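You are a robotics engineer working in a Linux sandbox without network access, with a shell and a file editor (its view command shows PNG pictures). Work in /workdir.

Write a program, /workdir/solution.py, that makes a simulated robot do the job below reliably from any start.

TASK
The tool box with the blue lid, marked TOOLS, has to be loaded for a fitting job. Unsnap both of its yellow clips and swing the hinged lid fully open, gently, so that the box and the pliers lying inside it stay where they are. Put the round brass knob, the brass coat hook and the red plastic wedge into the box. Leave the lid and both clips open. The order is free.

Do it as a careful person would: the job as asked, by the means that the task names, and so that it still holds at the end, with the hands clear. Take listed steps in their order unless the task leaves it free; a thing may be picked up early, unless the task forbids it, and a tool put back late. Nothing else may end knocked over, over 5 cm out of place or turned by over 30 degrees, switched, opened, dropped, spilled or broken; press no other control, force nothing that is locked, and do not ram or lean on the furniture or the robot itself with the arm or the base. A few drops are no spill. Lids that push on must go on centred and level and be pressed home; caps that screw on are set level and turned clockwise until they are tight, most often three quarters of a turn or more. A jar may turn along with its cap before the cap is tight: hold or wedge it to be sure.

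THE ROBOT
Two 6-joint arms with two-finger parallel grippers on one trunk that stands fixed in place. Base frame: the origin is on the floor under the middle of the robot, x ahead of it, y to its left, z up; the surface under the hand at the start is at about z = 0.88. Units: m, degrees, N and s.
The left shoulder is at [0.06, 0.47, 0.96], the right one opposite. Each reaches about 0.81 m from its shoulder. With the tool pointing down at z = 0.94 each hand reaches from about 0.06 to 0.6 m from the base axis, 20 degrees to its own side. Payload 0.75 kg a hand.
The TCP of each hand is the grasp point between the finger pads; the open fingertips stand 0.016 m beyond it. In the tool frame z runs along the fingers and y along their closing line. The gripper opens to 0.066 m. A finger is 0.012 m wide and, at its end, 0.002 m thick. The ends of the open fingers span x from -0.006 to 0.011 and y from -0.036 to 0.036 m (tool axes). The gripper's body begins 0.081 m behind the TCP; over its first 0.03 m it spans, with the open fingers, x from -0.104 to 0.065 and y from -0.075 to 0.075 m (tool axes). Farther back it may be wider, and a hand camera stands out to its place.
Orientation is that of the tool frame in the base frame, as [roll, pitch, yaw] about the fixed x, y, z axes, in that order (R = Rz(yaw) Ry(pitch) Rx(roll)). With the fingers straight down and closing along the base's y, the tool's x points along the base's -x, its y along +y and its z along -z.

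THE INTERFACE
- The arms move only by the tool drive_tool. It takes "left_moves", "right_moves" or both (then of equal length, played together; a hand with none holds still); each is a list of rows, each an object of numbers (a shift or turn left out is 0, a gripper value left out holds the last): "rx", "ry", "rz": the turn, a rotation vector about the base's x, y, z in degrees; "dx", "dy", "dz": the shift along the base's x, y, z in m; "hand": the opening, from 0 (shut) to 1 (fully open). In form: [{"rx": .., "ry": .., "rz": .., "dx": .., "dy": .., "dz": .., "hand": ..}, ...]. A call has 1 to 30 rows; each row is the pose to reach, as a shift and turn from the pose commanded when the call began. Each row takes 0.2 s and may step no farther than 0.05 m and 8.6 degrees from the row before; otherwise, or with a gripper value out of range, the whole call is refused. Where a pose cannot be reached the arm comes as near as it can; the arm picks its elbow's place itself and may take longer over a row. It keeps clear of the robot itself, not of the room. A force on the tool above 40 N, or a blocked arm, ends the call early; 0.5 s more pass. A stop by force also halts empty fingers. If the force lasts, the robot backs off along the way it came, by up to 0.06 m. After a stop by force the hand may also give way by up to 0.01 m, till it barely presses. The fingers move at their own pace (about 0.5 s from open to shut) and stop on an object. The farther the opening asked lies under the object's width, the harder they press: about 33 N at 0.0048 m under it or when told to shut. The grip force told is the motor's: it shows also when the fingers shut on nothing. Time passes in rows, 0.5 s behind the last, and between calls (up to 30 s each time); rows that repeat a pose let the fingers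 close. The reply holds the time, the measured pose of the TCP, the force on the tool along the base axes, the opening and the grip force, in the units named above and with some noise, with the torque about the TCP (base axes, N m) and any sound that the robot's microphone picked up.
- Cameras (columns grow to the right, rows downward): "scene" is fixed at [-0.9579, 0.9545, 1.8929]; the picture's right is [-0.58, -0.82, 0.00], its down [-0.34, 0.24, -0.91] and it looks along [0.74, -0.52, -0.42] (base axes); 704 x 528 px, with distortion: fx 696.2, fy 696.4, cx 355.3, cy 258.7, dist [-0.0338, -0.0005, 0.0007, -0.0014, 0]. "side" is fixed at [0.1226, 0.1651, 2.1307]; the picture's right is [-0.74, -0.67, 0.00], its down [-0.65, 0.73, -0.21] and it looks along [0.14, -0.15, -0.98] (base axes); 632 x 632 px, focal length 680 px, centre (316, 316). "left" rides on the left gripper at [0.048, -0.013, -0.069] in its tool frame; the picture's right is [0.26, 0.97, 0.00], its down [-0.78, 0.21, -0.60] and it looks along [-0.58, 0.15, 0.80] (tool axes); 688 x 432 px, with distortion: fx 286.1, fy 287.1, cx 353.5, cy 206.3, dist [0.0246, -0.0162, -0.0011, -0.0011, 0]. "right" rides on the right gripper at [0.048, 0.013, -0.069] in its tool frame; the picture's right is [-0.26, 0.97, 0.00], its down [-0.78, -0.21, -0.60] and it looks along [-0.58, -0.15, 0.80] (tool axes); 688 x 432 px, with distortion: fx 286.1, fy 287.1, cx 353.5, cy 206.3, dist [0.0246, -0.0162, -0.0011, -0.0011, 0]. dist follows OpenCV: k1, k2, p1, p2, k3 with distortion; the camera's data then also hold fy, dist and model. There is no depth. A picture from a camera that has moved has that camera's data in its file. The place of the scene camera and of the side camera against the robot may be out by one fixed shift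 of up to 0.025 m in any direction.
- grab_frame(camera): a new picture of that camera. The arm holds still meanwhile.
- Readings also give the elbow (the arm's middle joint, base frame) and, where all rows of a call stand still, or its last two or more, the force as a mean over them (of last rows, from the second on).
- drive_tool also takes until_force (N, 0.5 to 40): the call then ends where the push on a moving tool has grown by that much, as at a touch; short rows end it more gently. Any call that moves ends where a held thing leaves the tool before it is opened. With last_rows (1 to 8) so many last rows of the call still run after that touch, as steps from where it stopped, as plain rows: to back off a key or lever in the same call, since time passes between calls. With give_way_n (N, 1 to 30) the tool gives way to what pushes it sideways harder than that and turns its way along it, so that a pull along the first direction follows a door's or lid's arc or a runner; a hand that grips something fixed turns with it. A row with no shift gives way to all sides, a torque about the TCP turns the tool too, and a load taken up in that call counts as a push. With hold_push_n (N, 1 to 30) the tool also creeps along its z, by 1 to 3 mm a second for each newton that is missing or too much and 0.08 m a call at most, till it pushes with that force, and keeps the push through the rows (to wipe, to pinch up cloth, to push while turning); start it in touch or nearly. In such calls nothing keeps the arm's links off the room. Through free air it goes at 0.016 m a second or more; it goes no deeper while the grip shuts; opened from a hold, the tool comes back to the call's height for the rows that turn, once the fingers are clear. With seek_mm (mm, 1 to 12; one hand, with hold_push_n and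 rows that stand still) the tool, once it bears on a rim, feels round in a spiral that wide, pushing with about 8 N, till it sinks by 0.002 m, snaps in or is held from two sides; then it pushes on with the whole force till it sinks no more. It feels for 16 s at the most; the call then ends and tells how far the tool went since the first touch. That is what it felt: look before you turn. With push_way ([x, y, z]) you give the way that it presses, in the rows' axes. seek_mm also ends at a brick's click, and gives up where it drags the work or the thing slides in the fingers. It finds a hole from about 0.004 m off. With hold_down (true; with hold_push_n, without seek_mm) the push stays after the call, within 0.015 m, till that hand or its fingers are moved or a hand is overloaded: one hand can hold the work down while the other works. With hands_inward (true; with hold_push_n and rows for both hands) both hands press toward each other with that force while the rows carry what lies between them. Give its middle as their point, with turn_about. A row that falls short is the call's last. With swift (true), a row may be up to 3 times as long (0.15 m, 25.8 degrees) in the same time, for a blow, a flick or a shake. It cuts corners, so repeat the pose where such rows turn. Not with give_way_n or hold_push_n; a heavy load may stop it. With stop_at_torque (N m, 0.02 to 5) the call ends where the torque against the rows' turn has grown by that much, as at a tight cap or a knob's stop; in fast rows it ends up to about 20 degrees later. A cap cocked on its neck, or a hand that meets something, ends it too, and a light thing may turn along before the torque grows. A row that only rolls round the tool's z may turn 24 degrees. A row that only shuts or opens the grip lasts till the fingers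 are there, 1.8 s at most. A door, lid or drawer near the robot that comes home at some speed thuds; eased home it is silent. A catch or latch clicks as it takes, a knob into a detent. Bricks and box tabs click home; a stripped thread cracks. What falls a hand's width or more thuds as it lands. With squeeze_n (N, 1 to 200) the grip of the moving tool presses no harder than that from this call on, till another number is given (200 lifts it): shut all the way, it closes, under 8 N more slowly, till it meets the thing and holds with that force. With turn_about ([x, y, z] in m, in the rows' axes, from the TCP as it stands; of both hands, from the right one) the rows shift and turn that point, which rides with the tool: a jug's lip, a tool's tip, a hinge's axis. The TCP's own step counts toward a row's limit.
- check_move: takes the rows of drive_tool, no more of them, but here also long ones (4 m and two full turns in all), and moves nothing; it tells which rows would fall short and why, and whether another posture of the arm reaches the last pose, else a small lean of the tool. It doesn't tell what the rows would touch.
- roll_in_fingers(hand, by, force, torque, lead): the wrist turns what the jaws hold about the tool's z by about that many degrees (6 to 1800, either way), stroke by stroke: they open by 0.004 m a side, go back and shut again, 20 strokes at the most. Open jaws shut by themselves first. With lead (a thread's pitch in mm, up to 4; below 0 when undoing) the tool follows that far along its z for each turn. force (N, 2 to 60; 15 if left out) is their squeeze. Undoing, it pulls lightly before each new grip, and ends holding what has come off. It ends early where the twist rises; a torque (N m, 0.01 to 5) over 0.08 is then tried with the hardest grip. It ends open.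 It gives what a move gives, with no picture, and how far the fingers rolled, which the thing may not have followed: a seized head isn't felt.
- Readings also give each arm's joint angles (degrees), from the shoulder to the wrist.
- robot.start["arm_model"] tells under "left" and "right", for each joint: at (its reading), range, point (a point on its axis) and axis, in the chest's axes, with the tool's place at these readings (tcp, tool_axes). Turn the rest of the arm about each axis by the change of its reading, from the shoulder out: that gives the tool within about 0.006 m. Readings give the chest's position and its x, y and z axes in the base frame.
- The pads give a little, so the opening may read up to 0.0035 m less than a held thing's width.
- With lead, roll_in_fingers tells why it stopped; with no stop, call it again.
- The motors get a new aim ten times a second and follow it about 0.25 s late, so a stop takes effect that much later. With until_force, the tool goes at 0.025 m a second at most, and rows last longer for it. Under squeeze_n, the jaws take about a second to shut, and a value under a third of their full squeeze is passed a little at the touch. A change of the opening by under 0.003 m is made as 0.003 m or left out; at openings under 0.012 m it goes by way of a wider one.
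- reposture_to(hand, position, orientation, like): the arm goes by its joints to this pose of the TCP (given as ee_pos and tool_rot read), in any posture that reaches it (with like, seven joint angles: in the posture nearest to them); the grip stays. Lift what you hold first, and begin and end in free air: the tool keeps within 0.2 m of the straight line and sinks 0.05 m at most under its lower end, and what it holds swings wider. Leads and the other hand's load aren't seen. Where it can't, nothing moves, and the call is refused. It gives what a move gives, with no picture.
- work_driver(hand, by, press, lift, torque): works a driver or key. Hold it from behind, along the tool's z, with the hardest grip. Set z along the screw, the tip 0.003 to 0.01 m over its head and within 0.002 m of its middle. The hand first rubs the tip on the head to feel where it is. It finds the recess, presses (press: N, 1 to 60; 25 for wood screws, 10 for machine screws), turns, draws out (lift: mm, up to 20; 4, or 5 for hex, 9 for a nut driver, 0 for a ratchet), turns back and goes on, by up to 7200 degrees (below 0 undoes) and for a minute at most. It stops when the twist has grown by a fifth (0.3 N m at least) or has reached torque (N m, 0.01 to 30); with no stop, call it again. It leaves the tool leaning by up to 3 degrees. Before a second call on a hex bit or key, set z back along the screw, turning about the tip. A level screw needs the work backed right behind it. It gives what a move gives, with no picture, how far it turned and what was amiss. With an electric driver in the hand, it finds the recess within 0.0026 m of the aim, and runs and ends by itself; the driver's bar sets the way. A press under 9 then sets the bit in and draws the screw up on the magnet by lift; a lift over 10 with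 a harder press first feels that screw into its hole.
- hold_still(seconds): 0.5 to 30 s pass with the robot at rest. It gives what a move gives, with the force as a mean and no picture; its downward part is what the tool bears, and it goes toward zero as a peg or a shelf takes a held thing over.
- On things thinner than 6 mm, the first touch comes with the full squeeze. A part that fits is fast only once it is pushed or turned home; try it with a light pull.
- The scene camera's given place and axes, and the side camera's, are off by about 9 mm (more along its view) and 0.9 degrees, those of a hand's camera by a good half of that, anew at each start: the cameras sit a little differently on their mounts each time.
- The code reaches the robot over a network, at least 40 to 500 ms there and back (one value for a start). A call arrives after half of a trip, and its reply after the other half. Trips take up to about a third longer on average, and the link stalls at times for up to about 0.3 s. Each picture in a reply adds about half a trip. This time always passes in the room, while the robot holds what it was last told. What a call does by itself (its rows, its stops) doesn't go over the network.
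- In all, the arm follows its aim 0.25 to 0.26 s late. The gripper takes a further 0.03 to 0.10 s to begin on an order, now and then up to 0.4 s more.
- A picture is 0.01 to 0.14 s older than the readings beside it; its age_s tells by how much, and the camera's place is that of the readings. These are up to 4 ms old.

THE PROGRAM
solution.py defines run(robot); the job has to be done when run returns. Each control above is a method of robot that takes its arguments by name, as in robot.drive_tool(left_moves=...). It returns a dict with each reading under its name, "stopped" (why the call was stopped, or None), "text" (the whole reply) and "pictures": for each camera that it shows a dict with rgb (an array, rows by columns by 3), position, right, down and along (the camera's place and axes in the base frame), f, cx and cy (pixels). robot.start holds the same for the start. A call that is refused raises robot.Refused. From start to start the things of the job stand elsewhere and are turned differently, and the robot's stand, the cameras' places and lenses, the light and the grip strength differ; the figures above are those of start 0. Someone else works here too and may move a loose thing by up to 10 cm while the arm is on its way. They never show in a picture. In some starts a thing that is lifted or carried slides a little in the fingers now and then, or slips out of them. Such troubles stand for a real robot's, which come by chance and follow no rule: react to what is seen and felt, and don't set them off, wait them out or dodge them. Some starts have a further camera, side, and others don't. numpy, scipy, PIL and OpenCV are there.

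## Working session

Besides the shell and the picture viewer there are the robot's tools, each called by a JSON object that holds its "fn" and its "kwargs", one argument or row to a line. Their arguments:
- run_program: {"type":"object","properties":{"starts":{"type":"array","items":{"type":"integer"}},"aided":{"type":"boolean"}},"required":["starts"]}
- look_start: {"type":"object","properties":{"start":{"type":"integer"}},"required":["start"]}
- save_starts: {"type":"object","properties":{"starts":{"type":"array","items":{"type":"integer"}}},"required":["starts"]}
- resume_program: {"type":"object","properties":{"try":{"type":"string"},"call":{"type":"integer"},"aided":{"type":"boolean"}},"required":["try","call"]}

Start 0 reads:
time_s: 0.0
left_ee_pos: [0.3003, 0.4699, 1.1581]
left_tool_rot: [180.0, -0.4, -179.9]
left_force: [-0.7, 0.6, 0.9]
left_torque: [0.0, 0.04, -0.01]
left_width: 0.066
left_grasp_force: 0.1
left_joint angles: [0.1, -19.2, 0.0, 90.8, 0.0, 108.9, 0.1]
left_elbow: [0.0171, 0.4701, 1.263]
right_ee_pos: [0.3004, -0.47, 1.1578]
right_tool_rot: [-179.9, -0.4, 179.8]
right_force: [-0.5, -0.1, 0.6]
right_torque: [-0.03, -0.01, -0.01]
right_width: 0.066
right_grasp_force: 0.0
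right_joint angles: [0.0, -19.2, 0.0, 90.8, -0.1, 108.9, 0.1]
right_elbow: [0.0171, -0.4699, 1.263]
chest position: [0.0001, 0.0, 0.9601]
chest axes: [[1.0, 0.0, 0.0], [0.0, 1.0, 0.0], [0.0, 0.0, 1.0]]
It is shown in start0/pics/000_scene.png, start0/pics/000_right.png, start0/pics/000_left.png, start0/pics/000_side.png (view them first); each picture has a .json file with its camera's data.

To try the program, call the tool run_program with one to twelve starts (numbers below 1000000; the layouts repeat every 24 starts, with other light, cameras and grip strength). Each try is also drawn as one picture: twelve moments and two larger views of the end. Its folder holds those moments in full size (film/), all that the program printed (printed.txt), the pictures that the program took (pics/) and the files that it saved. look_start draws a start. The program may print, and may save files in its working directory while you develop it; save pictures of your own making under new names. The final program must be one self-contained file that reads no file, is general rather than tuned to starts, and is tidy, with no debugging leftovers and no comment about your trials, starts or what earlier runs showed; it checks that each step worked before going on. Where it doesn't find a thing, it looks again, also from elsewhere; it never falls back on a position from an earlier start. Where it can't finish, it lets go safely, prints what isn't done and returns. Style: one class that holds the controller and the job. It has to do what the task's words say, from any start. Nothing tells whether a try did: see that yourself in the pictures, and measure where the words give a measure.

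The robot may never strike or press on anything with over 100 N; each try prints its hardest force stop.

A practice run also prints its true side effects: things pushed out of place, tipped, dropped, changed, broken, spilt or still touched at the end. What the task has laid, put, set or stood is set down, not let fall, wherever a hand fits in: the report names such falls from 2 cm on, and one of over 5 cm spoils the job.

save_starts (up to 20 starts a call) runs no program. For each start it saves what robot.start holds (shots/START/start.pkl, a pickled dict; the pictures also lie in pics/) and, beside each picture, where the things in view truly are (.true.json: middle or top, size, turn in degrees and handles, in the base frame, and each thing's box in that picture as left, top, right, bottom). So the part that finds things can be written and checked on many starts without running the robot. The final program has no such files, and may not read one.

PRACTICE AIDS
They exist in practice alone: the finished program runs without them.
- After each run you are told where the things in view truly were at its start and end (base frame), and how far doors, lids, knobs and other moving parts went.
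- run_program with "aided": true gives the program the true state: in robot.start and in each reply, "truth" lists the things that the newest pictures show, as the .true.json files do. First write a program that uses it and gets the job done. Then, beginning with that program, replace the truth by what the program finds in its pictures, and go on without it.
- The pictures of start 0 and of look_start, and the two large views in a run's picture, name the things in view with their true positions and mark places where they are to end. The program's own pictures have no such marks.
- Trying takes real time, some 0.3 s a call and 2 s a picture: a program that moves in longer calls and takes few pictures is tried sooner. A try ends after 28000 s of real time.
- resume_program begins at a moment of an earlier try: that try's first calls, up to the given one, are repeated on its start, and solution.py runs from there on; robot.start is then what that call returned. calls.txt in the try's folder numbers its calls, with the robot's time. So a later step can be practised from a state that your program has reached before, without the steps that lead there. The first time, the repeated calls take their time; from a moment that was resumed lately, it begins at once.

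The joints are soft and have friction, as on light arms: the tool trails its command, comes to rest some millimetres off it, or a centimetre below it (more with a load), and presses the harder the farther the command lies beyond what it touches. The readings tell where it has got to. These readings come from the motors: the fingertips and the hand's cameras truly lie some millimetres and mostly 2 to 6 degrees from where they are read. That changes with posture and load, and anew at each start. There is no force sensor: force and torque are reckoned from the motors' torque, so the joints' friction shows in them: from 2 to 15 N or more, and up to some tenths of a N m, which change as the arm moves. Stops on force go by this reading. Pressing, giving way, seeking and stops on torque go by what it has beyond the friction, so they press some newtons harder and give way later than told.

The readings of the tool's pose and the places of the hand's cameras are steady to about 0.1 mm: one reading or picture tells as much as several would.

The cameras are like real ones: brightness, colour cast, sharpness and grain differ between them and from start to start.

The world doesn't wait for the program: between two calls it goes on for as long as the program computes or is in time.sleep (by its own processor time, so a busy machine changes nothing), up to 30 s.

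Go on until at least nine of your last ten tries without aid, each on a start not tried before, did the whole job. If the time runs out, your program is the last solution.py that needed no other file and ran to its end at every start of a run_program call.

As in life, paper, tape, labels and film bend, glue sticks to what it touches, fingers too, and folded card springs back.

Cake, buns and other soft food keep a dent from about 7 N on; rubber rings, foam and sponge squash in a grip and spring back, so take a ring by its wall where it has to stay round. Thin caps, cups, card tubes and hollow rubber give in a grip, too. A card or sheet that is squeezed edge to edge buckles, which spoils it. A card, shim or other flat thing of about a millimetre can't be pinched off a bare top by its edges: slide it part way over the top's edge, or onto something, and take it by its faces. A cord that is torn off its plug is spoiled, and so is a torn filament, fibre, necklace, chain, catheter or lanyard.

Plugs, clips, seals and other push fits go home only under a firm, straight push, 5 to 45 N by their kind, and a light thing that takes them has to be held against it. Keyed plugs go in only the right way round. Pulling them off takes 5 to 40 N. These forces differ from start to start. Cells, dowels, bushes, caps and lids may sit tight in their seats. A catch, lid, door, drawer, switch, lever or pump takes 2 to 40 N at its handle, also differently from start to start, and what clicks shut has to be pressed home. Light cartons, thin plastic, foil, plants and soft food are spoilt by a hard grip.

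```bash
cd /workdir && ls -laR . | head -50 && nproc && free -g && python3 -c "import cv2, scipy, numpy; print(cv2.__version__, scipy.__version__, numpy.__version__)"; pip list 2>/dev/null
```

```text
.:
total 16
drwxr-xr-x  4 agent agent 4096 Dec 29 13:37 .
drwxr-xr-x 22 root  root  4096 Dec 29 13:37 ..
drwxr-xr-x  2 agent agent 4096 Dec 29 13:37 pics
drwxr-xr-x  3 agent agent 4096 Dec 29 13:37 start0

./pics:
total 8
drwxr-xr-x 2 agent agent 4096 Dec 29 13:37 .
drwxr-xr-x 4 agent agent 4096 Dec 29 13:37 ..

./start0:
total 12
drwxr-xr-x 3 agent agent 4096 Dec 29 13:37 .
drwxr-xr-x 4 agent agent 4096 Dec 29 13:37 ..
drwxr-xr-x 2 agent agent 4096 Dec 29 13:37 pics

./start0/pics:
total 2164
drwxr-xr-x 2 agent agent   4096 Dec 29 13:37 .
drwxr-xr-x 3 agent agent   4096 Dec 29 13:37 ..
-rw-r--r-- 1 agent agent    278 Jan  1  1970 000_left.json
-rw-r--r-- 1 agent agent 425151 Jan  1  1970 000_left.png
-rw-r--r-- 1 agent agent    280 Jan  1  1970 000_right.json
-rw-r--r-- 1 agent agent 446083 Jan  1  1970 000_right.png
-rw-r--r-- 1 agent agent    278 Jan  1  1970 000_scene.json
-rw-r--r-- 1 agent agent 639553 Jan  1  1970 000_scene.png
-rw-r--r-- 1 agent agent    199 Jan  1  1970 000_side.json
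-rw-r--r-- 1 agent agent 672310 Jan  1  1970 000_side.png
2
               total        used        free      shared  buff/cache   available
Mem:               3           0           3           0           0           3
Swap:              0           0           0
4.12.0 1.16.1 2.3.5
```

View /workdir/start0/pics/000_scene.png

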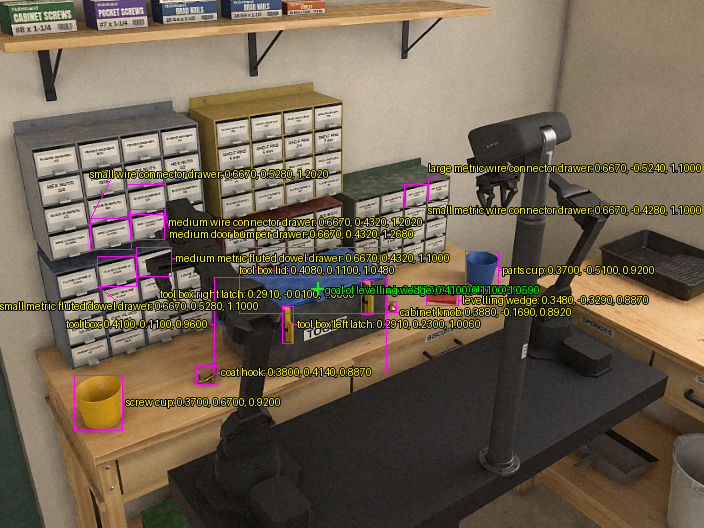

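View /workdir/start0/pics/000_side.png

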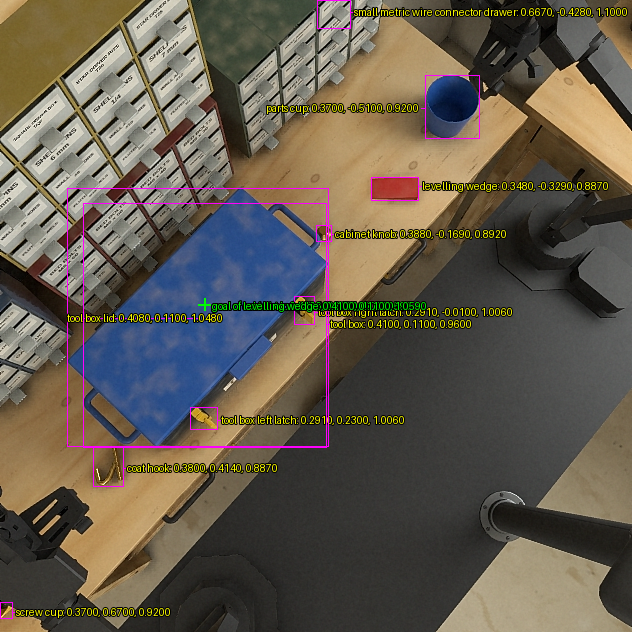

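View /workdir/start0/pics/000_left.png

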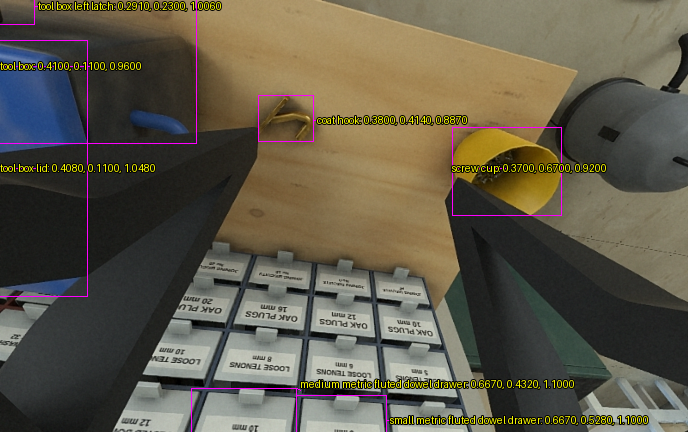

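View /workdir/start0/pics/000_right.png

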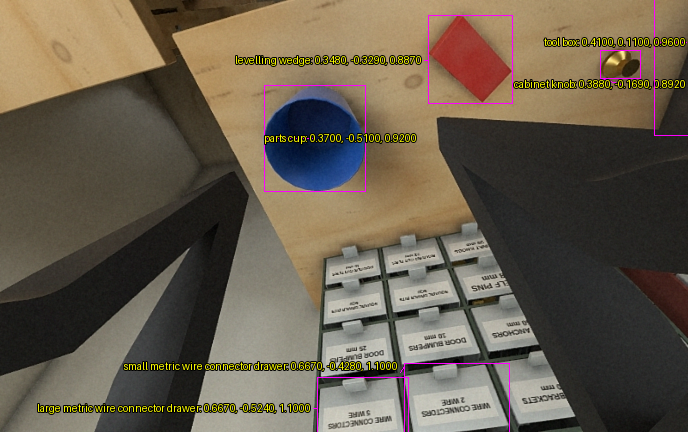

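{"fn": "save_starts", "kwargs": {
  "starts": [0,1,2,3,4,5,6,7,8,9,10,11,12,13,14,15,16,17,18,19]
}}

```text
shots/0: start.pkl, pics/000_scene.true.json, pics/000_right.true.json, pics/000_left.true.json, pics/000_side.true.json
shots/1: start.pkl, pics/000_scene.true.json, pics/000_right.true.json, pics/000_left.true.json, pics/000_side.true.json
shots/2: start.pkl, pics/000_scene.true.json, pics/000_right.true.json, pics/000_left.true.json, pics/000_side.true.json
shots/3: start.pkl, pics/000_scene.true.json, pics/000_right.true.json, pics/000_left.true.json, pics/000_side.true.json
shots/4: start.pkl, pics/000_scene.true.json, pics/000_right.true.json, pics/000_left.true.json, pics/000_side.true.json
shots/5: start.pkl, pics/000_scene.true.json, pics/000_right.true.json, pics/000_left.true.json, pics/000_side.true.json
shots/6: start.pkl, pics/000_scene.true.json, pics/000_right.true.json, pics/000_left.true.json, pics/000_side.true.json
shots/7: start.pkl, pics/000_scene.true.json, pics/000_right.true.json, pics/000_left.true.json, pics/000_side.true.json
shots/8: start.pkl, pics/000_scene.true.json, pics/000_right.true.json, pics/000_left.true.json, pics/000_side.true.json
shots/9: start.pkl, pics/000_scene.true.json, pics/000_right.true.json, pics/000_left.true.json, pics/000_side.true.json
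shots/10: start.pkl, pics/000_scene.true.json, pics/000_right.true.json, pics/000_left.true.json, pics/000_side.true.json
shots/11: start.pkl, pics/000_scene.true.json, pics/000_right.true.json, pics/000_left.true.json, pics/000_side.true.json
shots/12: start.pkl, pics/000_scene.true.json, pics/000_right.true.json, pics/000_left.true.json, pics/000_side.true.json
shots/13: start.pkl, pics/000_scene.true.json, pics/000_right.true.json, pics/000_left.true.json, pics/000_side.true.json
shots/14: start.pkl, pics/000_scene.true.json, pics/000_right.true.json, pics/000_left.true.json, pics/000_side.true.json
shots/15: start.pkl, pics/000_scene.true.json, pics/000_right.true.json, pics/000_left.true.json, pics/000_side.true.json
shots/16: start.pkl, pics/000_scene.true.json, pics/000_right.true.json, pics/000_left.true.json, pics/000_side.true.json
shots/17: start.pkl, pics/000_scene.true.json, pics/000_right.true.json, pics/000_left.true.json, pics/000_side.true.json
shots/18: start.pkl, pics/000_scene.true.json, pics/000_right.true.json, pics/000_left.true.json, pics/000_side.true.json
shots/19: start.pkl, pics/000_scene.true.json, pics/000_right.true.json, pics/000_left.true.json, pics/000_side.true.json
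```

```bash
cd /workdir && cat start0/pics/*.json; ls shots shots/0 shots/0/pics; cat shots/0/pics/*scene.true.json
```

```text
{"position": [0.2528, 0.4577, 1.2284], "right": [-0.2589, 0.9659, 0.0024], "down": [0.7794, 0.2074, 0.5912], "along": [0.5705, 0.1549, -0.8065], "f": 286.1, "cx": 353.5, "cy": 206.3, "fy": 287.1, "dist": [0.0246, -0.0162, -0.0011, -0.0011, 0], "model": "radial", "age_s": 0.135}{"position": [0.2535, -0.4583, 1.228], "right": [0.2581, 0.9661, -0.0025], "down": [0.7797, -0.2067, 0.5911], "along": [0.5706, -0.1544, -0.8065], "f": 286.1, "cx": 353.5, "cy": 206.3, "fy": 287.1, "dist": [0.0246, -0.0162, -0.0011, -0.0011, 0], "model": "radial", "age_s": 0.116}{"position": [-0.9579, 0.9545, 1.8929], "right": [-0.5767, -0.8169, 0.0], "down": [-0.3399, 0.24, -0.9093], "along": [0.7428, -0.5244, -0.4161], "f": 696.2, "cx": 355.3, "cy": 258.7, "fy": 696.4, "dist": [-0.0338, -0.0005, 0.0007, -0.0014, 0], "model": "radial", "age_s": 0.139}{"position": [0.1226, 0.1651, 2.1307], "right": [-0.7446, -0.6675, 0.0], "down": [-0.6533, 0.7286, -0.2058], "along": [0.1374, -0.1532, -0.9786], "f": 680.1, "cx": 316.0, "cy": 316.0, "age_s": 0.135}shots:
0
1
10
11
12
13
14
15
16
17
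18
19
2
3
4
5
6
7
8
9

shots/0:
pics
start.pkl

shots/0/pics:
000_left.json
000_left.png
000_left.true.json
000_right.json
000_right.png
000_right.true.json
000_scene.json
000_scene.png
000_scene.true.json
000_side.json
000_side.png
000_side.true.json
{"time_s": 0.0, "things": [{"name": "tool box left latch", "centre": [0.291, 0.23, 1.006], "handles": [[0.28, 0.23, 1.0]], "moves": "turns", "axis": [-1.0, 0.0, 0.0], "pivot": [0.31, 0.23, 1.0], "now": 0.0, "shut_open": [0.0, 90.0], "box": [282, 306, 293, 343]}, {"name": "tool box right latch", "centre": [0.291, -0.01, 1.006], "handles": [[0.28, -0.01, 1.0]], "moves": "turns", "axis": [1.0, 0.0, 0.0], "pivot": [0.31, -0.01, 1.0], "now": 0.0, "shut_open": [0.0, 90.0], "box": [361, 280, 373, 314]}, {"name": "tool box lid", "centre": [0.408, 0.11, 1.048], "handles": [[0.295, 0.11, 1.052]], "moves": "turns", "axis": [0.0, 1.0, 0.0], "pivot": [0.514, 0.11, 1.04], "now": -0.0, "shut_open": [0.0, 100.0], "box": [239, 247, 387, 313]}, {"name": "cabinet knob", "centre": [0.388, -0.169, 0.892], "size": [0.03, 0.03, 0.024], "yaw": -65.0, "tilt": 0, "foot_top_z": [0.88, 0.904], "box": [386, 301, 396, 312]}, {"name": "tool box", "centre": [0.41, 0.11, 0.96], "size": [0.49, 0.2, 0.16], "yaw": -90.0, "tilt": 0, "foot_top_z": [0.88, 1.04], "handles": [[0.41, 0.345, 0.992], [0.41, -0.125, 0.992]], "box": [214, 277, 386, 373]}, {"name": "coat hook", "centre": [0.38, 0.414, 0.887], "size": [0.064, 0.053, 0.018], "yaw": -33.0, "tilt": 0, "foot_top_z": [0.878, 0.896], "box": [196, 366, 217, 384]}, {"name": "levelling wedge", "centre": [0.348, -0.329, 0.887], "size": [0.09, 0.042, 0.015], "yaw": 41.0, "tilt": 0, "foot_top_z": [0.88, 0.895], "box": [426, 294, 458, 305]}, {"name": "parts cup", "centre": [0.37, -0.51, 0.92], "size": [0.1, 0.098, 0.08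], "yaw": -90.0, "tilt": 0, "foot_top_z": [0.88, 0.96], "box": [465, 251, 498, 287]}, {"name": "screw cup", "centre": [0.37, 0.67, 0.92], "size": [0.1, 0.098, 0.08], "yaw": -90.0, "tilt": 0, "foot_top_z": [0.88, 0.96], "box": [74, 375, 122, 430]}, {"name": "medium wire connector drawer", "centre": [0.667, 0.432, 1.202], "handles": [[0.584, 0.432, 1.192]], "moves": "slides", "axis": [-1.0, 0.0, 0.0], "now": 0.0, "shut_open": [0.0, 0.111], "box": [130, 209, 164, 239]}, {"name": "small metric wire connector drawer", "centre": [0.667, -0.428, 1.1], "handles": [[0.584, -0.428, 1.09]], "moves": "slides", "axis": [-1.0, 0.0, 0.0], "now": 0.0, "shut_open": [0.0, 0.111], "box": [404, 184, 427, 207]}, {"name": "medium metric fluted dowel drawer", "centre": [0.667, 0.432, 1.1], "handles": [[0.584, 0.432, 1.09]], "moves": "slides", "axis": [-1.0, 0.0, 0.0], "now": -0.0, "shut_open": [0.0, 0.111], "box": [136, 247, 171, 276]}, {"name": "small wire connector drawer", "centre": [0.667, 0.528, 1.202], "handles": [[0.584, 0.528, 1.192]], "moves": "slides", "axis": [-1.0, 0.0, 0.0], "now": 0.0, "shut_open": [0.0, 0.111], "box": [90, 218, 131, 249]}, {"name": "large metric wire connector drawer", "centre": [0.667, -0.524, 1.1], "handles": [[0.584, -0.524, 1.09]], "moves": "slides", "axis": [-1.0, 0.0, 0.0], "now": 0.0, "shut_open": [0.0, 0.111], "box": [428, 179, 449, 201]}, {"name": "small metric fluted dowel drawer", "centre": [0.667, 0.528, 1.1], "handles": [[0.584, 0.528, 1.09]], "moves": "slides", "axis": [-1.0, 0.0, 0.0], "now": 0.0, "shut_open": [0.0, 0.111], "box": [97, 256, 136, 286]}, {"name": "medium door bumper drawer", "centre": [0.667, 0.432, 1.268], "handles": [[0.584, 0.432, 1.258]], "moves": "slides", "axis": [-1.0, 0.0, 0.0], "now": 0.0, "shut_open": [0.0, 0.111], "box":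 [127, 184, 165, 214]}]}
```

{"fn": "save_starts", "kwargs": {
  "starts": [20,21,22,23,24,25,26,27,28,29,30,31,32,33,34,35,36,37,38,39]
}}

```text
shots/20: start.pkl, pics/000_scene.true.json, pics/000_right.true.json, pics/000_left.true.json, pics/000_side.true.json
shots/21: start.pkl, pics/000_scene.true.json, pics/000_right.true.json, pics/000_left.true.json, pics/000_side.true.json
shots/22: start.pkl, pics/000_scene.true.json, pics/000_right.true.json, pics/000_left.true.json, pics/000_side.true.json
shots/23: start.pkl, pics/000_scene.true.json, pics/000_right.true.json, pics/000_left.true.json, pics/000_side.true.json
shots/24: start.pkl, pics/000_scene.true.json, pics/000_right.true.json, pics/000_left.true.json, pics/000_side.true.json
shots/25: start.pkl, pics/000_scene.true.json, pics/000_right.true.json, pics/000_left.true.json, pics/000_side.true.json
shots/26: start.pkl, pics/000_scene.true.json, pics/000_right.true.json, pics/000_left.true.json, pics/000_side.true.json
shots/27: start.pkl, pics/000_scene.true.json, pics/000_right.true.json, pics/000_left.true.json, pics/000_side.true.json
shots/28: start.pkl, pics/000_scene.true.json, pics/000_right.true.json, pics/000_left.true.json, pics/000_side.true.json
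shots/29: start.pkl, pics/000_scene.true.json, pics/000_right.true.json, pics/000_left.true.json, pics/000_side.true.json
shots/30: start.pkl, pics/000_scene.true.json, pics/000_right.true.json, pics/000_left.true.json, pics/000_side.true.json
shots/31: start.pkl, pics/000_scene.true.json, pics/000_right.true.json, pics/000_left.true.json, pics/000_side.true.json
shots/32: start.pkl, pics/000_scene.true.json, pics/000_right.true.json, pics/000_left.true.json, pics/000_side.true.json
shots/33: start.pkl, pics/000_scene.true.json, pics/000_right.true.json, pics/000_left.true.json, pics/000_side.true.json
shots/34: start.pkl, pics/000_scene.true.json, pics/000_right.true.json, pics/000_left.true.json, pics/000_side.true.json
shots/35: start.pkl, pics/000_scene.true.json, pics/000_right.true.json, pics/000_left.true.json, pics/000_side.true.json
shots/36: start.pkl, pics/000_scene.true.json, pics/000_right.true.json, pics/000_left.true.json, pics/000_side.true.json
shots/37: start.pkl, pics/000_scene.true.json, pics/000_right.true.json, pics/000_left.true.json, pics/000_side.true.json
shots/38: start.pkl, pics/000_scene.true.json, pics/000_right.true.json, pics/000_left.true.json, pics/000_side.true.json
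shots/39: start.pkl, pics/000_scene.true.json, pics/000_right.true.json, pics/000_left.true.json, pics/000_side.true.json
```

```bash
cd /workdir && mkdir -p dev && cat > dev/summ.py <<'E'
import json,glob,pickle,os,sys
import numpy as np
for s in sorted(int(x) for x in os.listdir('shots')):
    th={}
    for f in glob.glob(f'shots/{s}/pics/*.true.json'):
        for t in json.load(open(f))['things']: th[t['name']]=t
    st=pickle.load(open(f'shots/{s}/start.pkl','rb'))
    print(s,list(st['pictures']),st['left_ee_pos'],st['right_ee_pos'],st.get('chest position'))
    for n,t in th.items():
        if 'drawer' in n: continue
        print('    ',n,{k:v for k,v in t.items() if k not in('name','box','moves','now','tilt')})
E
python3 dev/summ.py | head -80; python3 -c "
import pickle
st=pickle.load(open('shots/0/start.pkl','rb'))
for k,v in st.items():
    if k!='pictures': print(k,':',v)
for k,v in st['pictures'].items(): print(k,{a:b for a,b in v.items() if a!='rgb'})
"
```

```text
0 ['scene', 'right', 'left', 'side'] [0.3003, 0.4699, 1.1581] [0.3004, -0.47, 1.1578] [0.0001, 0.0, 0.9601]
     tool box left latch {'centre': [0.291, 0.23, 1.006], 'handles': [[0.28, 0.23, 1.0]], 'axis': [-1.0, 0.0, 0.0], 'pivot': [0.31, 0.23, 1.0], 'shut_open': [0.0, 90.0]}
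     tool box right latch {'centre': [0.291, -0.01, 1.006], 'handles': [[0.28, -0.01, 1.0]], 'axis': [1.0, 0.0, 0.0], 'pivot': [0.31, -0.01, 1.0], 'shut_open': [0.0, 90.0]}
     tool box lid {'centre': [0.408, 0.11, 1.048], 'handles': [[0.295, 0.11, 1.052]], 'axis': [0.0, 1.0, 0.0], 'pivot': [0.514, 0.11, 1.04], 'shut_open': [0.0, 100.0]}
     cabinet knob {'centre': [0.388, -0.169, 0.892], 'size': [0.03, 0.03, 0.024], 'yaw': -65.0, 'foot_top_z': [0.88, 0.904]}
     tool box {'centre': [0.41, 0.11, 0.96], 'size': [0.49, 0.2, 0.16], 'yaw': -90.0, 'foot_top_z': [0.88, 1.04], 'handles': [[0.41, 0.345, 0.992], [0.41, -0.125, 0.992]]}
     coat hook {'centre': [0.38, 0.414, 0.887], 'size': [0.064, 0.053, 0.018], 'yaw': -33.0, 'foot_top_z': [0.878, 0.896]}
     levelling wedge {'centre': [0.348, -0.329, 0.887], 'size': [0.09, 0.042, 0.015], 'yaw': 41.0, 'foot_top_z': [0.88, 0.895]}
     parts cup {'centre': [0.37, -0.51, 0.92], 'size': [0.1, 0.098, 0.08], 'yaw': -90.0, 'foot_top_z': [0.88, 0.96]}
     screw cup {'centre': [0.37, 0.67, 0.92], 'size': [0.1, 0.098, 0.08], 'yaw': -90.0, 'foot_top_z': [0.88, 0.96]}
1 ['scene', 'right', 'left', 'side'] [0.3003, 0.4703, 1.158] [0.3005, -0.4702, 1.1583] [0.0, 0.0002, 0.9598]
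     tool box left latch {'centre': [0.291, 0.061, 1.006], 'handles': [[0.28, 0.061, 1.0]], 'axis': [-1.0, 0.0, 0.0], 'pivot': [0.31, 0.061, 1.0], 'shut_open': [0.0, 90.0]}
     tool box right latch {'centre': [0.291, -0.179, 1.006], 'handles': [[0.28, -0.179, 1.0]], 'axis': [1.0, 0.0, 0.0], 'pivot': [0.31, -0.179, 1.0], 'shut_open': [0.0, 90.0]}
     tool box lid {'centre': [0.408, -0.059, 1.048], 'handles': [[0.295, -0.059, 1.052]], 'axis': [0.0, 1.0, 0.0], 'pivot': [0.514, -0.059, 1.04], 'shut_open': [0.0, 100.0]}
     cabinet knob {'centre': [0.382, -0.343, 0.892], 'size': [0.03, 0.03, 0.024], 'yaw': -174.0, 'foot_top_z': [0.88, 0.904]}
     tool box {'centre': [0.41, -0.059, 0.96], 'size': [0.49, 0.2, 0.16], 'yaw': -90.0, 'foot_top_z': [0.88, 1.04], 'handles': [[0.41, 0.176, 0.992], [0.41, -0.294, 0.992]]}
     coat hook {'centre': [0.308, 0.238, 0.887], 'size': [0.064, 0.053, 0.018], 'yaw': -34.0, 'foot_top_z': [0.878, 0.896]}
     levelling wedge {'centre': [0.373, -0.516, 0.887], 'size': [0.09, 0.042, 0.015], 'yaw': 119.0, 'foot_top_z': [0.88, 0.895]}
     screw cup {'centre': [0.37, 0.501, 0.92], 'size': [0.1, 0.098, 0.08], 'yaw': -90.0, 'foot_top_z': [0.88, 0.96]}
     parts cup {'centre': [0.37, -0.66, 0.92], 'size': [0.1, 0.098, 0.08], 'yaw': -90.0, 'foot_top_z': [0.88, 0.96]}
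     large metric shelf pin {'centre': [0.618, -0.475, 0.959], 'size': [0.035, 0.013, 0.008], 'yaw': 95.0, 'foot_top_z': [0.955, 0.963]}
2 ['scene', 'right', 'left', 'side'] [0.3002, 0.4697, 1.1574] [0.3006, -0.4702, 1.1586] [-0.0003, 0.0001, 0.96]
     tool box left latch {'centre': [0.291, -0.003, 1.006], 'handles': [[0.28, -0.003, 1.0]], 'axis': [-1.0, 0.0, 0.0], 'pivot': [0.31, -0.003, 1.0], 'shut_open': [0.0, 90.0]}
     tool box right latch {'centre': [0.291, -0.243, 1.006], 'handles': [[0.28, -0.243, 1.0]], 'axis': [1.0, 0.0, 0.0], 'pivot': [0.31, -0.243, 1.0], 'shut_open': [0.0, 90.0]}
     tool box lid {'centre': [0.408, -0.123, 1.048], 'handles': [[0.295, -0.123, 1.052]], 'axis': [0.0, 1.0, 0.0], 'pivot': [0.514, -0.123, 1.04], 'shut_open': [0.0, 100.0]}
     cabinet knob {'centre': [0.431, -0.408, 0.892], 'size': [0.03, 0.03, 0.024], 'yaw': -166.0, 'foot_top_z': [0.88, 0.904]}
     tool box {'centre': [0.41, -0.123, 0.96], 'size': [0.49, 0.2, 0.16], 'yaw': -90.0, 'foot_top_z': [0.88, 1.04], 'handles': [[0.41, 0.112, 0.992], [0.41, -0.358, 0.992]]}
     coat hook {'centre': [0.4, 0.314, 0.887], 'size': [0.064, 0.053, 0.018], 'yaw': 138.0, 'foot_top_z': [0.878, 0.896]}
     levelling wedge {'centre': [0.514, -0.553, 0.887], 'size': [0.09, 0.042, 0.015], 'yaw': -16.0, 'foot_top_z': [0.88, 0.895]}
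     screw cup {'centre': [0.37, 0.437, 0.92], 'size': [0.1, 0.098, 0.08], 'yaw': -90.0, 'foot_top_z': [0.88, 0.96]}
     parts cup {'centre': [0.37, -0.61, 0.92], 'size': [0.1, 0.098, 0.08], 'yaw': -90.0, 'foot_top_z': [0.88, 0.96]}
     large angle bracket {'centre': [0.633, -0.451, 1.102], 'size': [0.04, 0.02, 0.03], 'yaw': -172.0, 'foot_top_z': [1.087, 1.117]}
3 ['scene', 'right', 'left', 'side'] [0.3005, 0.4701, 1.158] [0.3008, -0.4703, 1.1584] [0.0002, -0.0001, 0.96]
     tool box left latch {'centre': [0.252, 0.17, 1.006], 'handles': [[0.241, 0.17, 1.0]], 'axis': [-1.0, 0.0, 0.0], 'pivot': [0.271, 0.17, 1.0], 'shut_open': [0.0, 90.0]}
     tool box right latch {'centre': [0.252, -0.07, 1.006], 'handles': [[0.241, -0.07, 1.0]], 'axis': [1.0, 0.0, 0.0], 'pivot': [0.271, -0.07, 1.0], 'shut_open': [0.0, 90.0]}
     tool box lid {'centre': [0.369, 0.05, 1.048], 'handles': [[0.256, 0.05, 1.052]], 'axis': [0.0, 1.0, 0.0], 'pivot': [0.475, 0.05, 1.04], 'shut_open': [0.0, 100.0]}
     cabinet knob {'centre': [0.278, -0.258, 0.892], 'size': [0.03, 0.03, 0.024], 'yaw': 71.0, 'foot_top_z': [0.88, 0.904]}
     tool box {'centre': [0.371, 0.05, 0.96], 'size': [0.49, 0.2, 0.16], 'yaw': -90.0, 'foot_top_z': [0.88, 1.04], 'handles': [[0.371, 0.285, 0.992], [0.371, -0.185, 0.992]]}
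     coat hook {'centre': [0.444, 0.376, 0.887], 'size': [0.064, 0.053, 0.018], 'yaw': -96.0, 'foot_top_z': [0.878, 0.896]}
     levelling wedge {'centre': [0.536, -0.366, 0.887], 'size': [0.09, 0.042, 0.015], 'yaw': 155.0, 'foot_top_z': [0.88, 0.895]}
     parts cup {'centre': [0.37, -0.51, 0.92], 'size': [0.1, 0.098, 0.08], 'yaw': -90.0, 'foot_top_z': [0.88, 0.96]}
     screw cup {'centre': [0.331, 0.61, 0.92], 'size': [0.1, 0.098, 0.08], 'yaw': -90.0, 'foot_top_z': [0.88, 0.96]}
4 ['scene', 'right', 'left', 'side'] [0.3003, 0.4698, 1.158] [0.3005, -0.4705, 1.1581] [0.0001, -0.0001, 0.9598]
     tool box left latch {'centre': [0.291, 0.193, 1.006], 'handles': [[0.28, 0.193, 1.0]], 'axis': [-1.0, 0.0, 0.0], 'pivot': [0.31, 0.193, 1.0], 'shut_open': [0.0, 90.0]}
     tool box right latch {'centre': [0.291, -0.047, 1.006], 'handles': [[0.28, -0.047, 1.0]], 'axis': [1.0, 0.0, 0.0], 'pivot': [0.31, -0.047, 1.0], 'shut_open': [0.0, 90.0]}
     tool box lid {'centre': [0.408, 0.073, 1.048], 'handles': [[0.295, 0.073, 1.052]], 'axis': [0.0, 1.0, 0.0], 'pivot': [0.514, 0.073, 1.04], 'shut_open': [0.0, 100.0]}
     cabinet knob {'centre': [0.358, -0.26, 0.892], 'size': [0.03, 0.03, 0.024], 'yaw': 35.0, 'foot_top_z': [0.88, 0.904]}
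     tool box {'centre': [0.41, 0.073, 0.96], 'size': [0.49, 0.2, 0.16], 'yaw': -90.0, 'foot_top_z': [0.88, 1.04], 'handles': [[0.41, 0.308, 0.992], [0.41, -0.162, 0.992]]}
     coat hook {'centre': [0.331, 0.36, 0.887], 'size': [0.064, 0.053, 0.018], 'yaw': -178.0, 'foot_top_z': [0.878, 0.896]}
     levelling wedge {'centre': [0.443, -0.337, 0.887], 'size': [0.09, 0.042, 0.015], 'yaw': 179.0, 'foot_top_z': [0.88, 0.895]}
     parts cup {'centre': [0.37, -0.56, 0.92], 'size': [0.1, 0.098, 0.08], 'yaw': -90.0, 'foot_top_z': [0.88, 0.96]}
     screw cup {'centre': [0.37, 0.633, 0.92], 'size': [0.1, 0.098, 0.08], 'yaw': -90.0, 'foot_top_z': [0.88, 0.96]}
     large angle bracket {'centre': [0.633, -0.401, 1.102], 'size': [0.04, 0.02, 0.03], 'yaw': -172.0, 'foot_top_z': [1.087, 1.117]}
5 ['scene', 'right', 'left', 'side'] [0.3007, 0.4701, 1.1582] [0.3004, -0.4699, 1.1587] [0.0, -0.0, 0.9601]
     tool box left latch {'centre': [0.291, -0.007, 1.006], 'handles': [[0.28, -0.007, 1.0]], 'axis': [-1.0, 0.0, 0.0], 'pivot': [0.31, -0.007, 1.0], 'shut_open': [0.0, 90.0]}
     tool box right latch {'centre': [0.291, -0.247, 1.006], 'handles': [[0.28, -0.247, 1.0]], 'axis': [1.0, 0.0, 0.0], 'pivot': [0.31, -0.247, 1.0], 'shut_open': [0.0, 90.0]}
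     tool box lid {'centre': [0.408, -0.127, 1.048], 'handles': [[0.295, -0.127, 1.052]], 'axis': [0.0, 1.0, 0.0], 'pivot': [0.514, -0.127, 1.04], 'shut_open': [0.0, 100.0]}
     cabinet knob {'centre': [0.287, -0.415, 0.892], 'size': [0.03, 0.03, 0.024], 'yaw': 50.0, 'foot_top_z': [0.88, 0.904]}
     tool box {'centre': [0.41, -0.127, 0.96], 'size': [0.49, 0.2, 0.16], 'yaw': -90.0, 'foot_top_z': [0.88, 1.04], 'handles': [[0.41, 0.108, 0.992], [0.41, -0.362, 0.992]]}
     coat hook {'centre': [0.275, 0.213, 0.887], 'size': [0.064, 0.053, 0.018], 'yaw': 83.0, 'foot_top_z': [0.878, 0.896]}
     levelling wedge {'centre': [0.547, -0.481, 0.887], 'size': [0.09, 0.042, 0.015], 'yaw': -84.0, 'foot_top_z': [0.88, 0.895]}
     screw cup {'centre': [0.37, 0.433, 0.92], 'size': [0.1, 0.098, 0.08], 'yaw': -90.0, 'foot_top_z': [0.88, 0.96]}
     parts cup {'centre': [0.37, -0.61, 0.92], 'size': [0.1, 0.098, 0.08], 'yaw': -90.0, 'foot_top_z': [0.88, 0.96]}
     large angle bracket {'centre': [0.633, -0.451, 1.102], 'size': [0.04, 0.02, 0.03], 'yaw': -172.0, 'foot_top_z': [1.087, 1.117]}
6 ['scene', 'right', 'left', 'side'] [0.3001, 0.4697, 1.1583] [0.3007, -0.4699, 1.1581] [0.0001, -0.0, 0.96]
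     tool box left latch {'centre': [0.291, 0.063, 1.006], 'handles': [[0.28, 0.063, 1.0]], 'axis': [-1.0, 0.0, 0.0], 'pivot': [0.31, 0.063, 1.0], 'shut_open': [0.0, 90.0]}
     tool box right latch {'centre': [0.291, -0.177, 1.006], 'handles': [[0.28, -0.177, 1.0]], 'axis': [1.0, 0.0, 0.0], 'pivot': [0.31, -0.177, 1.0], 'shut_open': [0.0, 90.0]}
     tool box lid {'centre': [0.408, -0.057, 1.048], 'handles': [[0.295, -0.057, 1.052]], 'axis': [0.0, 1.0, 0.0], 'pivot': [0.514, -0.057, 1.04], 'shut_open': [0.0, 100.0]}
     cabinet knob {'centre': [0.35, -0.367, 0.892], 'size': [0.03, 0.03, 0.024], 'yaw': 28.0, 'foot_top_z': [0.88, 0.904]}
     tool box {'centre': [0.41, -0.057, 0.96], 'size': [0.49, 0.2, 0.16], 'yaw': -90.0, 'foot_top_z': [0.88, 1.04], 'handles': [[0.41, 0.178, 0.992], [0.41, -0.292, 0.992]]}
     coat hook {'centre': [0.327, 0.283, 0.887], 'size': [0.064, 0.053, 0.018], 'yaw': 98.0, 'foot_top_z': [0.878, 0.896]}
     levelling wedge {'centre': [0.45, -0.431, 0.887], 'size': [0.09, 0.042, 0.015], 'yaw': 102.0, 'foot_top_z': [0.88, 0.895]}
     screw cup {'centre': [0.37, 0.503, 0.92], 'size': [0.1, 0.098, 0.08], 'yaw': -90.0, 'foot_top_z': [0.88, 0.96]}
     parts cup {'centre': [0.37, -0.56, 0.92], 'size': [0.1, 0.098, 0.08], 'yaw': -90.0, 'foot_top_z': [0.88, 0.96]}
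     small door bumper {'centre': [0.641, 0.478, 1.259], 'size': [0.016, 0.016, 0.008], 'yaw': 86.0, 'foot_top_z': [1.255, 1.263]}
7 ['scene', 'right', 'left', 'side'] [0.3001, 0.4703, 1.1579] [0.3006, -0.4702, 1.1583] [0.0001, 0.0, 0.9599]
     tool box left latch {'centre': [0.291, 0.214, 1.006], 'handles': [[0.28, 0.214, 1.0]], 'axis': [-1.0, 0.0, 0.0], 'pivot': [0.31, 0.214, 1.0], 'shut_open': [0.0, 90.0]}
     tool box right latch {'centre': [0.291, -0.026, 1.006], 'handles': [[0.28, -0.026, 1.0]], 'axis': [1.0, 0.0, 0.0], 'pivot': [0.31, -0.026, 1.0], 'shut_open': [0.0, 90.0]}
     tool box lid {'centre': [0.408, 0.094, 1.048], 'handles': [[0.295, 0.094, 1.052]], 'axis': [0.0, 1.0, 0.0], 'pivot': [0.514, 0.094, 1.04], 'shut_open': [0.0, 100.0]}
     cabinet knob {'centre': [0.44, -0.215, 0.892], 'size': [0.03, 0.03, 0.024], 'yaw': -141.0, 'foot_top_z': [0.88, 0.904]}
stopped : None
text : time_s: 0.0
left_ee_pos: [0.3003, 0.4699, 1.1581]
left_tool_rot: [180.0, -0.4, -179.9]
left_force: [-0.7, 0.6, 0.9]
left_torque: [0.0, 0.04, -0.01]
left_width: 0.066
left_grasp_force: 0.1
left_joint angles: [0.1, -19.2, 0.0, 90.8, 0.0, 108.9, 0.1]
left_elbow: [0.0171, 0.4701, 1.263]
right_ee_pos: [0.3004, -0.47, 1.1578]
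right_tool_rot: [-179.9, -0.4, 179.8]
right_force: [-0.5, -0.1, 0.6]
right_torque: [-0.03, -0.01, -0.01]
right_width: 0.066
right_grasp_force: 0.0
right_joint angles: [0.0, -19.2, 0.0, 90.8, -0.1, 108.9, 0.1]
right_elbow: [0.0171, -0.4699, 1.263]
chest position: [0.0001, 0.0, 0.9601]
chest axes: [[1.0, 0.0, 0.0], [0.0, 1.0, 0.0], [0.0, 0.0, 1.0]]
time_s : 0.0
left_ee_pos : [0.3003, 0.4699, 1.1581]
left_tool_rot : [180.0, -0.4, -179.9]
left_force : [-0.7, 0.6, 0.9]
left_torque : [0.0, 0.04, -0.01]
left_width : 0.066
left_grasp_force : 0.1
left_joint angles : [0.1, -19.2, 0.0, 90.8, 0.0, 108.9, 0.1]
left_elbow : [0.0171, 0.4701, 1.263]
right_ee_pos : [0.3004, -0.47, 1.1578]
right_tool_rot : [-179.9, -0.4, 179.8]
right_force : [-0.5, -0.1, 0.6]
right_torque : [-0.03, -0.01, -0.01]
right_width : 0.066
right_grasp_force : 0.0
right_joint angles : [0.0, -19.2, 0.0, 90.8, -0.1, 108.9, 0.1]
right_elbow : [0.0171, -0.4699, 1.263]
chest position : [0.0001, 0.0, 0.9601]
chest axes : [[1.0, 0.0, 0.0], [0.0, 1.0, 0.0], [0.0, 0.0, 1.0]]
arm_model : {'left': {'at': [0.08, -19.25, 0.0, 90.8, -0.01, 108.92, 0.12], 'range': [[-175.0, 175.0], [-104.0, 70.0], [0.0, 0.0], [2.0, 178.0], [-175.0, 175.0], [-105.0, 126.0], [-175.0, 175.0]], 'point': [[0.06, 0.47, -0.0481], [0.06, 0.47, 0.0], [0.06, 0.47, 0.0], [0.0173, 0.4701, 0.3029], [0.2071, 0.4698, 0.3661], [0.3019, 0.4697, 0.3978], [0.3011, 0.4697, 0.293]], 'axis': [[0.0, 0.0, -1.0], [0.0013, 1.0, 0.0], [0.0, 0.0, 0.0], [0.0013, 1.0, 0.0], [-0.9486, 0.0013, -0.3164], [0.0012, 1.0, 0.0002], [0.0083, -0.0002, 1.0]], 'slides': [False, False, False, False, False, False, False], 'tcp': [0.3003, 0.4697, 0.1981], 'tool_axes': [[-1.0, -0.0017, 0.0075], [-0.0017, 1.0, 0.0003], [-0.0075, 0.0002, -1.0]]}, 'right': {'at': [0.0, -19.22, 0.0, 90.78, -0.05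, 108.92, 0.13], 'range': [[-175.0, 175.0], [-104.0, 70.0], [0.0, 0.0], [2.0, 178.0], [-175.0, 175.0], [-105.0, 126.0], [-175.0, 175.0]], 'point': [[0.06, -0.47, -0.048], [0.06, -0.47, 0.0], [0.06, -0.47, 0.0], [0.0175, -0.47, 0.3029], [0.2072, -0.47, 0.3661], [0.3021, -0.47, 0.3978], [0.3012, -0.4701, 0.293]], 'axis': [[0.0, 0.0, 1.0], [0.0, 1.0, 0.0], [0.0, 0.0, 0.0], [0.0, 1.0, 0.0], [0.9487, 0.0, 0.3163], [0.0003, 1.0, -0.0009], [-0.0085, -0.0009, -1.0]], 'slides': [False, False, False, False, False, False, False], 'tcp': [0.3004, -0.4702, 0.198], 'tool_axes': [[-1.0, 0.0034, 0.0077], [0.0034, 1.0, -0.0009], [-0.0077, -0.0009, -1.0]]}}
scene {'position': array([-0.9579,  0.9545,  1.8929]), 'right': array([-0.5767, -0.8169,  0.    ]), 'down': array([-0.3399,  0.24  , -0.9093]), 'along': array([ 0.7428, -0.5244, -0.4161]), 'f': 696.2, 'cx': 355.3, 'cy': 258.7, 'fy': 696.4, 'dist': array([-0.0338, -0.0005,  0.0007, -0.0014,  0.    ]), 'model': 'radial', 'age_s': 0.139}
right {'position': array([ 0.2535, -0.4583,  1.228 ]), 'right': array([ 0.2581,  0.9661, -0.0025]), 'down': array([ 0.7797, -0.2067,  0.5911]), 'along': array([ 0.5706, -0.1544, -0.8065]), 'f': 286.1, 'cx': 353.5, 'cy': 206.3, 'fy': 287.1, 'dist': array([ 0.0246, -0.0162, -0.0011, -0.0011,  0.    ]), 'model': 'radial', 'age_s': 0.116}
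left {'position': array([0.2528, 0.4577, 1.2284]), 'right': array([-0.2589,  0.9659,  0.0024]), 'down': array([0.7794, 0.2074, 0.5912]), 'along': array([ 0.5705,  0.1549, -0.8065]), 'f': 286.1, 'cx': 353.5, 'cy': 206.3, 'fy': 287.1, 'dist': array([ 0.0246, -0.0162, -0.0011, -0.0011,  0.    ]), 'model': 'radial', 'age_s': 0.135}
side {'position': array([0.1226, 0.1651, 2.1307]), 'right': array([-0.7446, -0.6675,  0.    ]), 'down': array([-0.6533,  0.7286, -0.2058]), 'along': array([ 0.1374, -0.1532, -0.9786]), 'f': 680.1, 'cx': 316.0, 'cy': 316.0, 'age_s': 0.135}Traceback (most recent call last):
  File "/workdir/dev/summ.py", line 8, in <module>
    print(s,list(st['pictures']),st['left_ee_pos'],st['right_ee_pos'],st.get('chest position'))
    ~~~~~^^^^^^^^^^^^^^^^^^^^^^^^^^^^^^^^^^^^^^^^^^^^^^^^^^^^^^^^^^^^^^^^^^^^^^^^^^^^^^^^^^^^^^
BrokenPipeError: [Errno 32] Broken pipe
```

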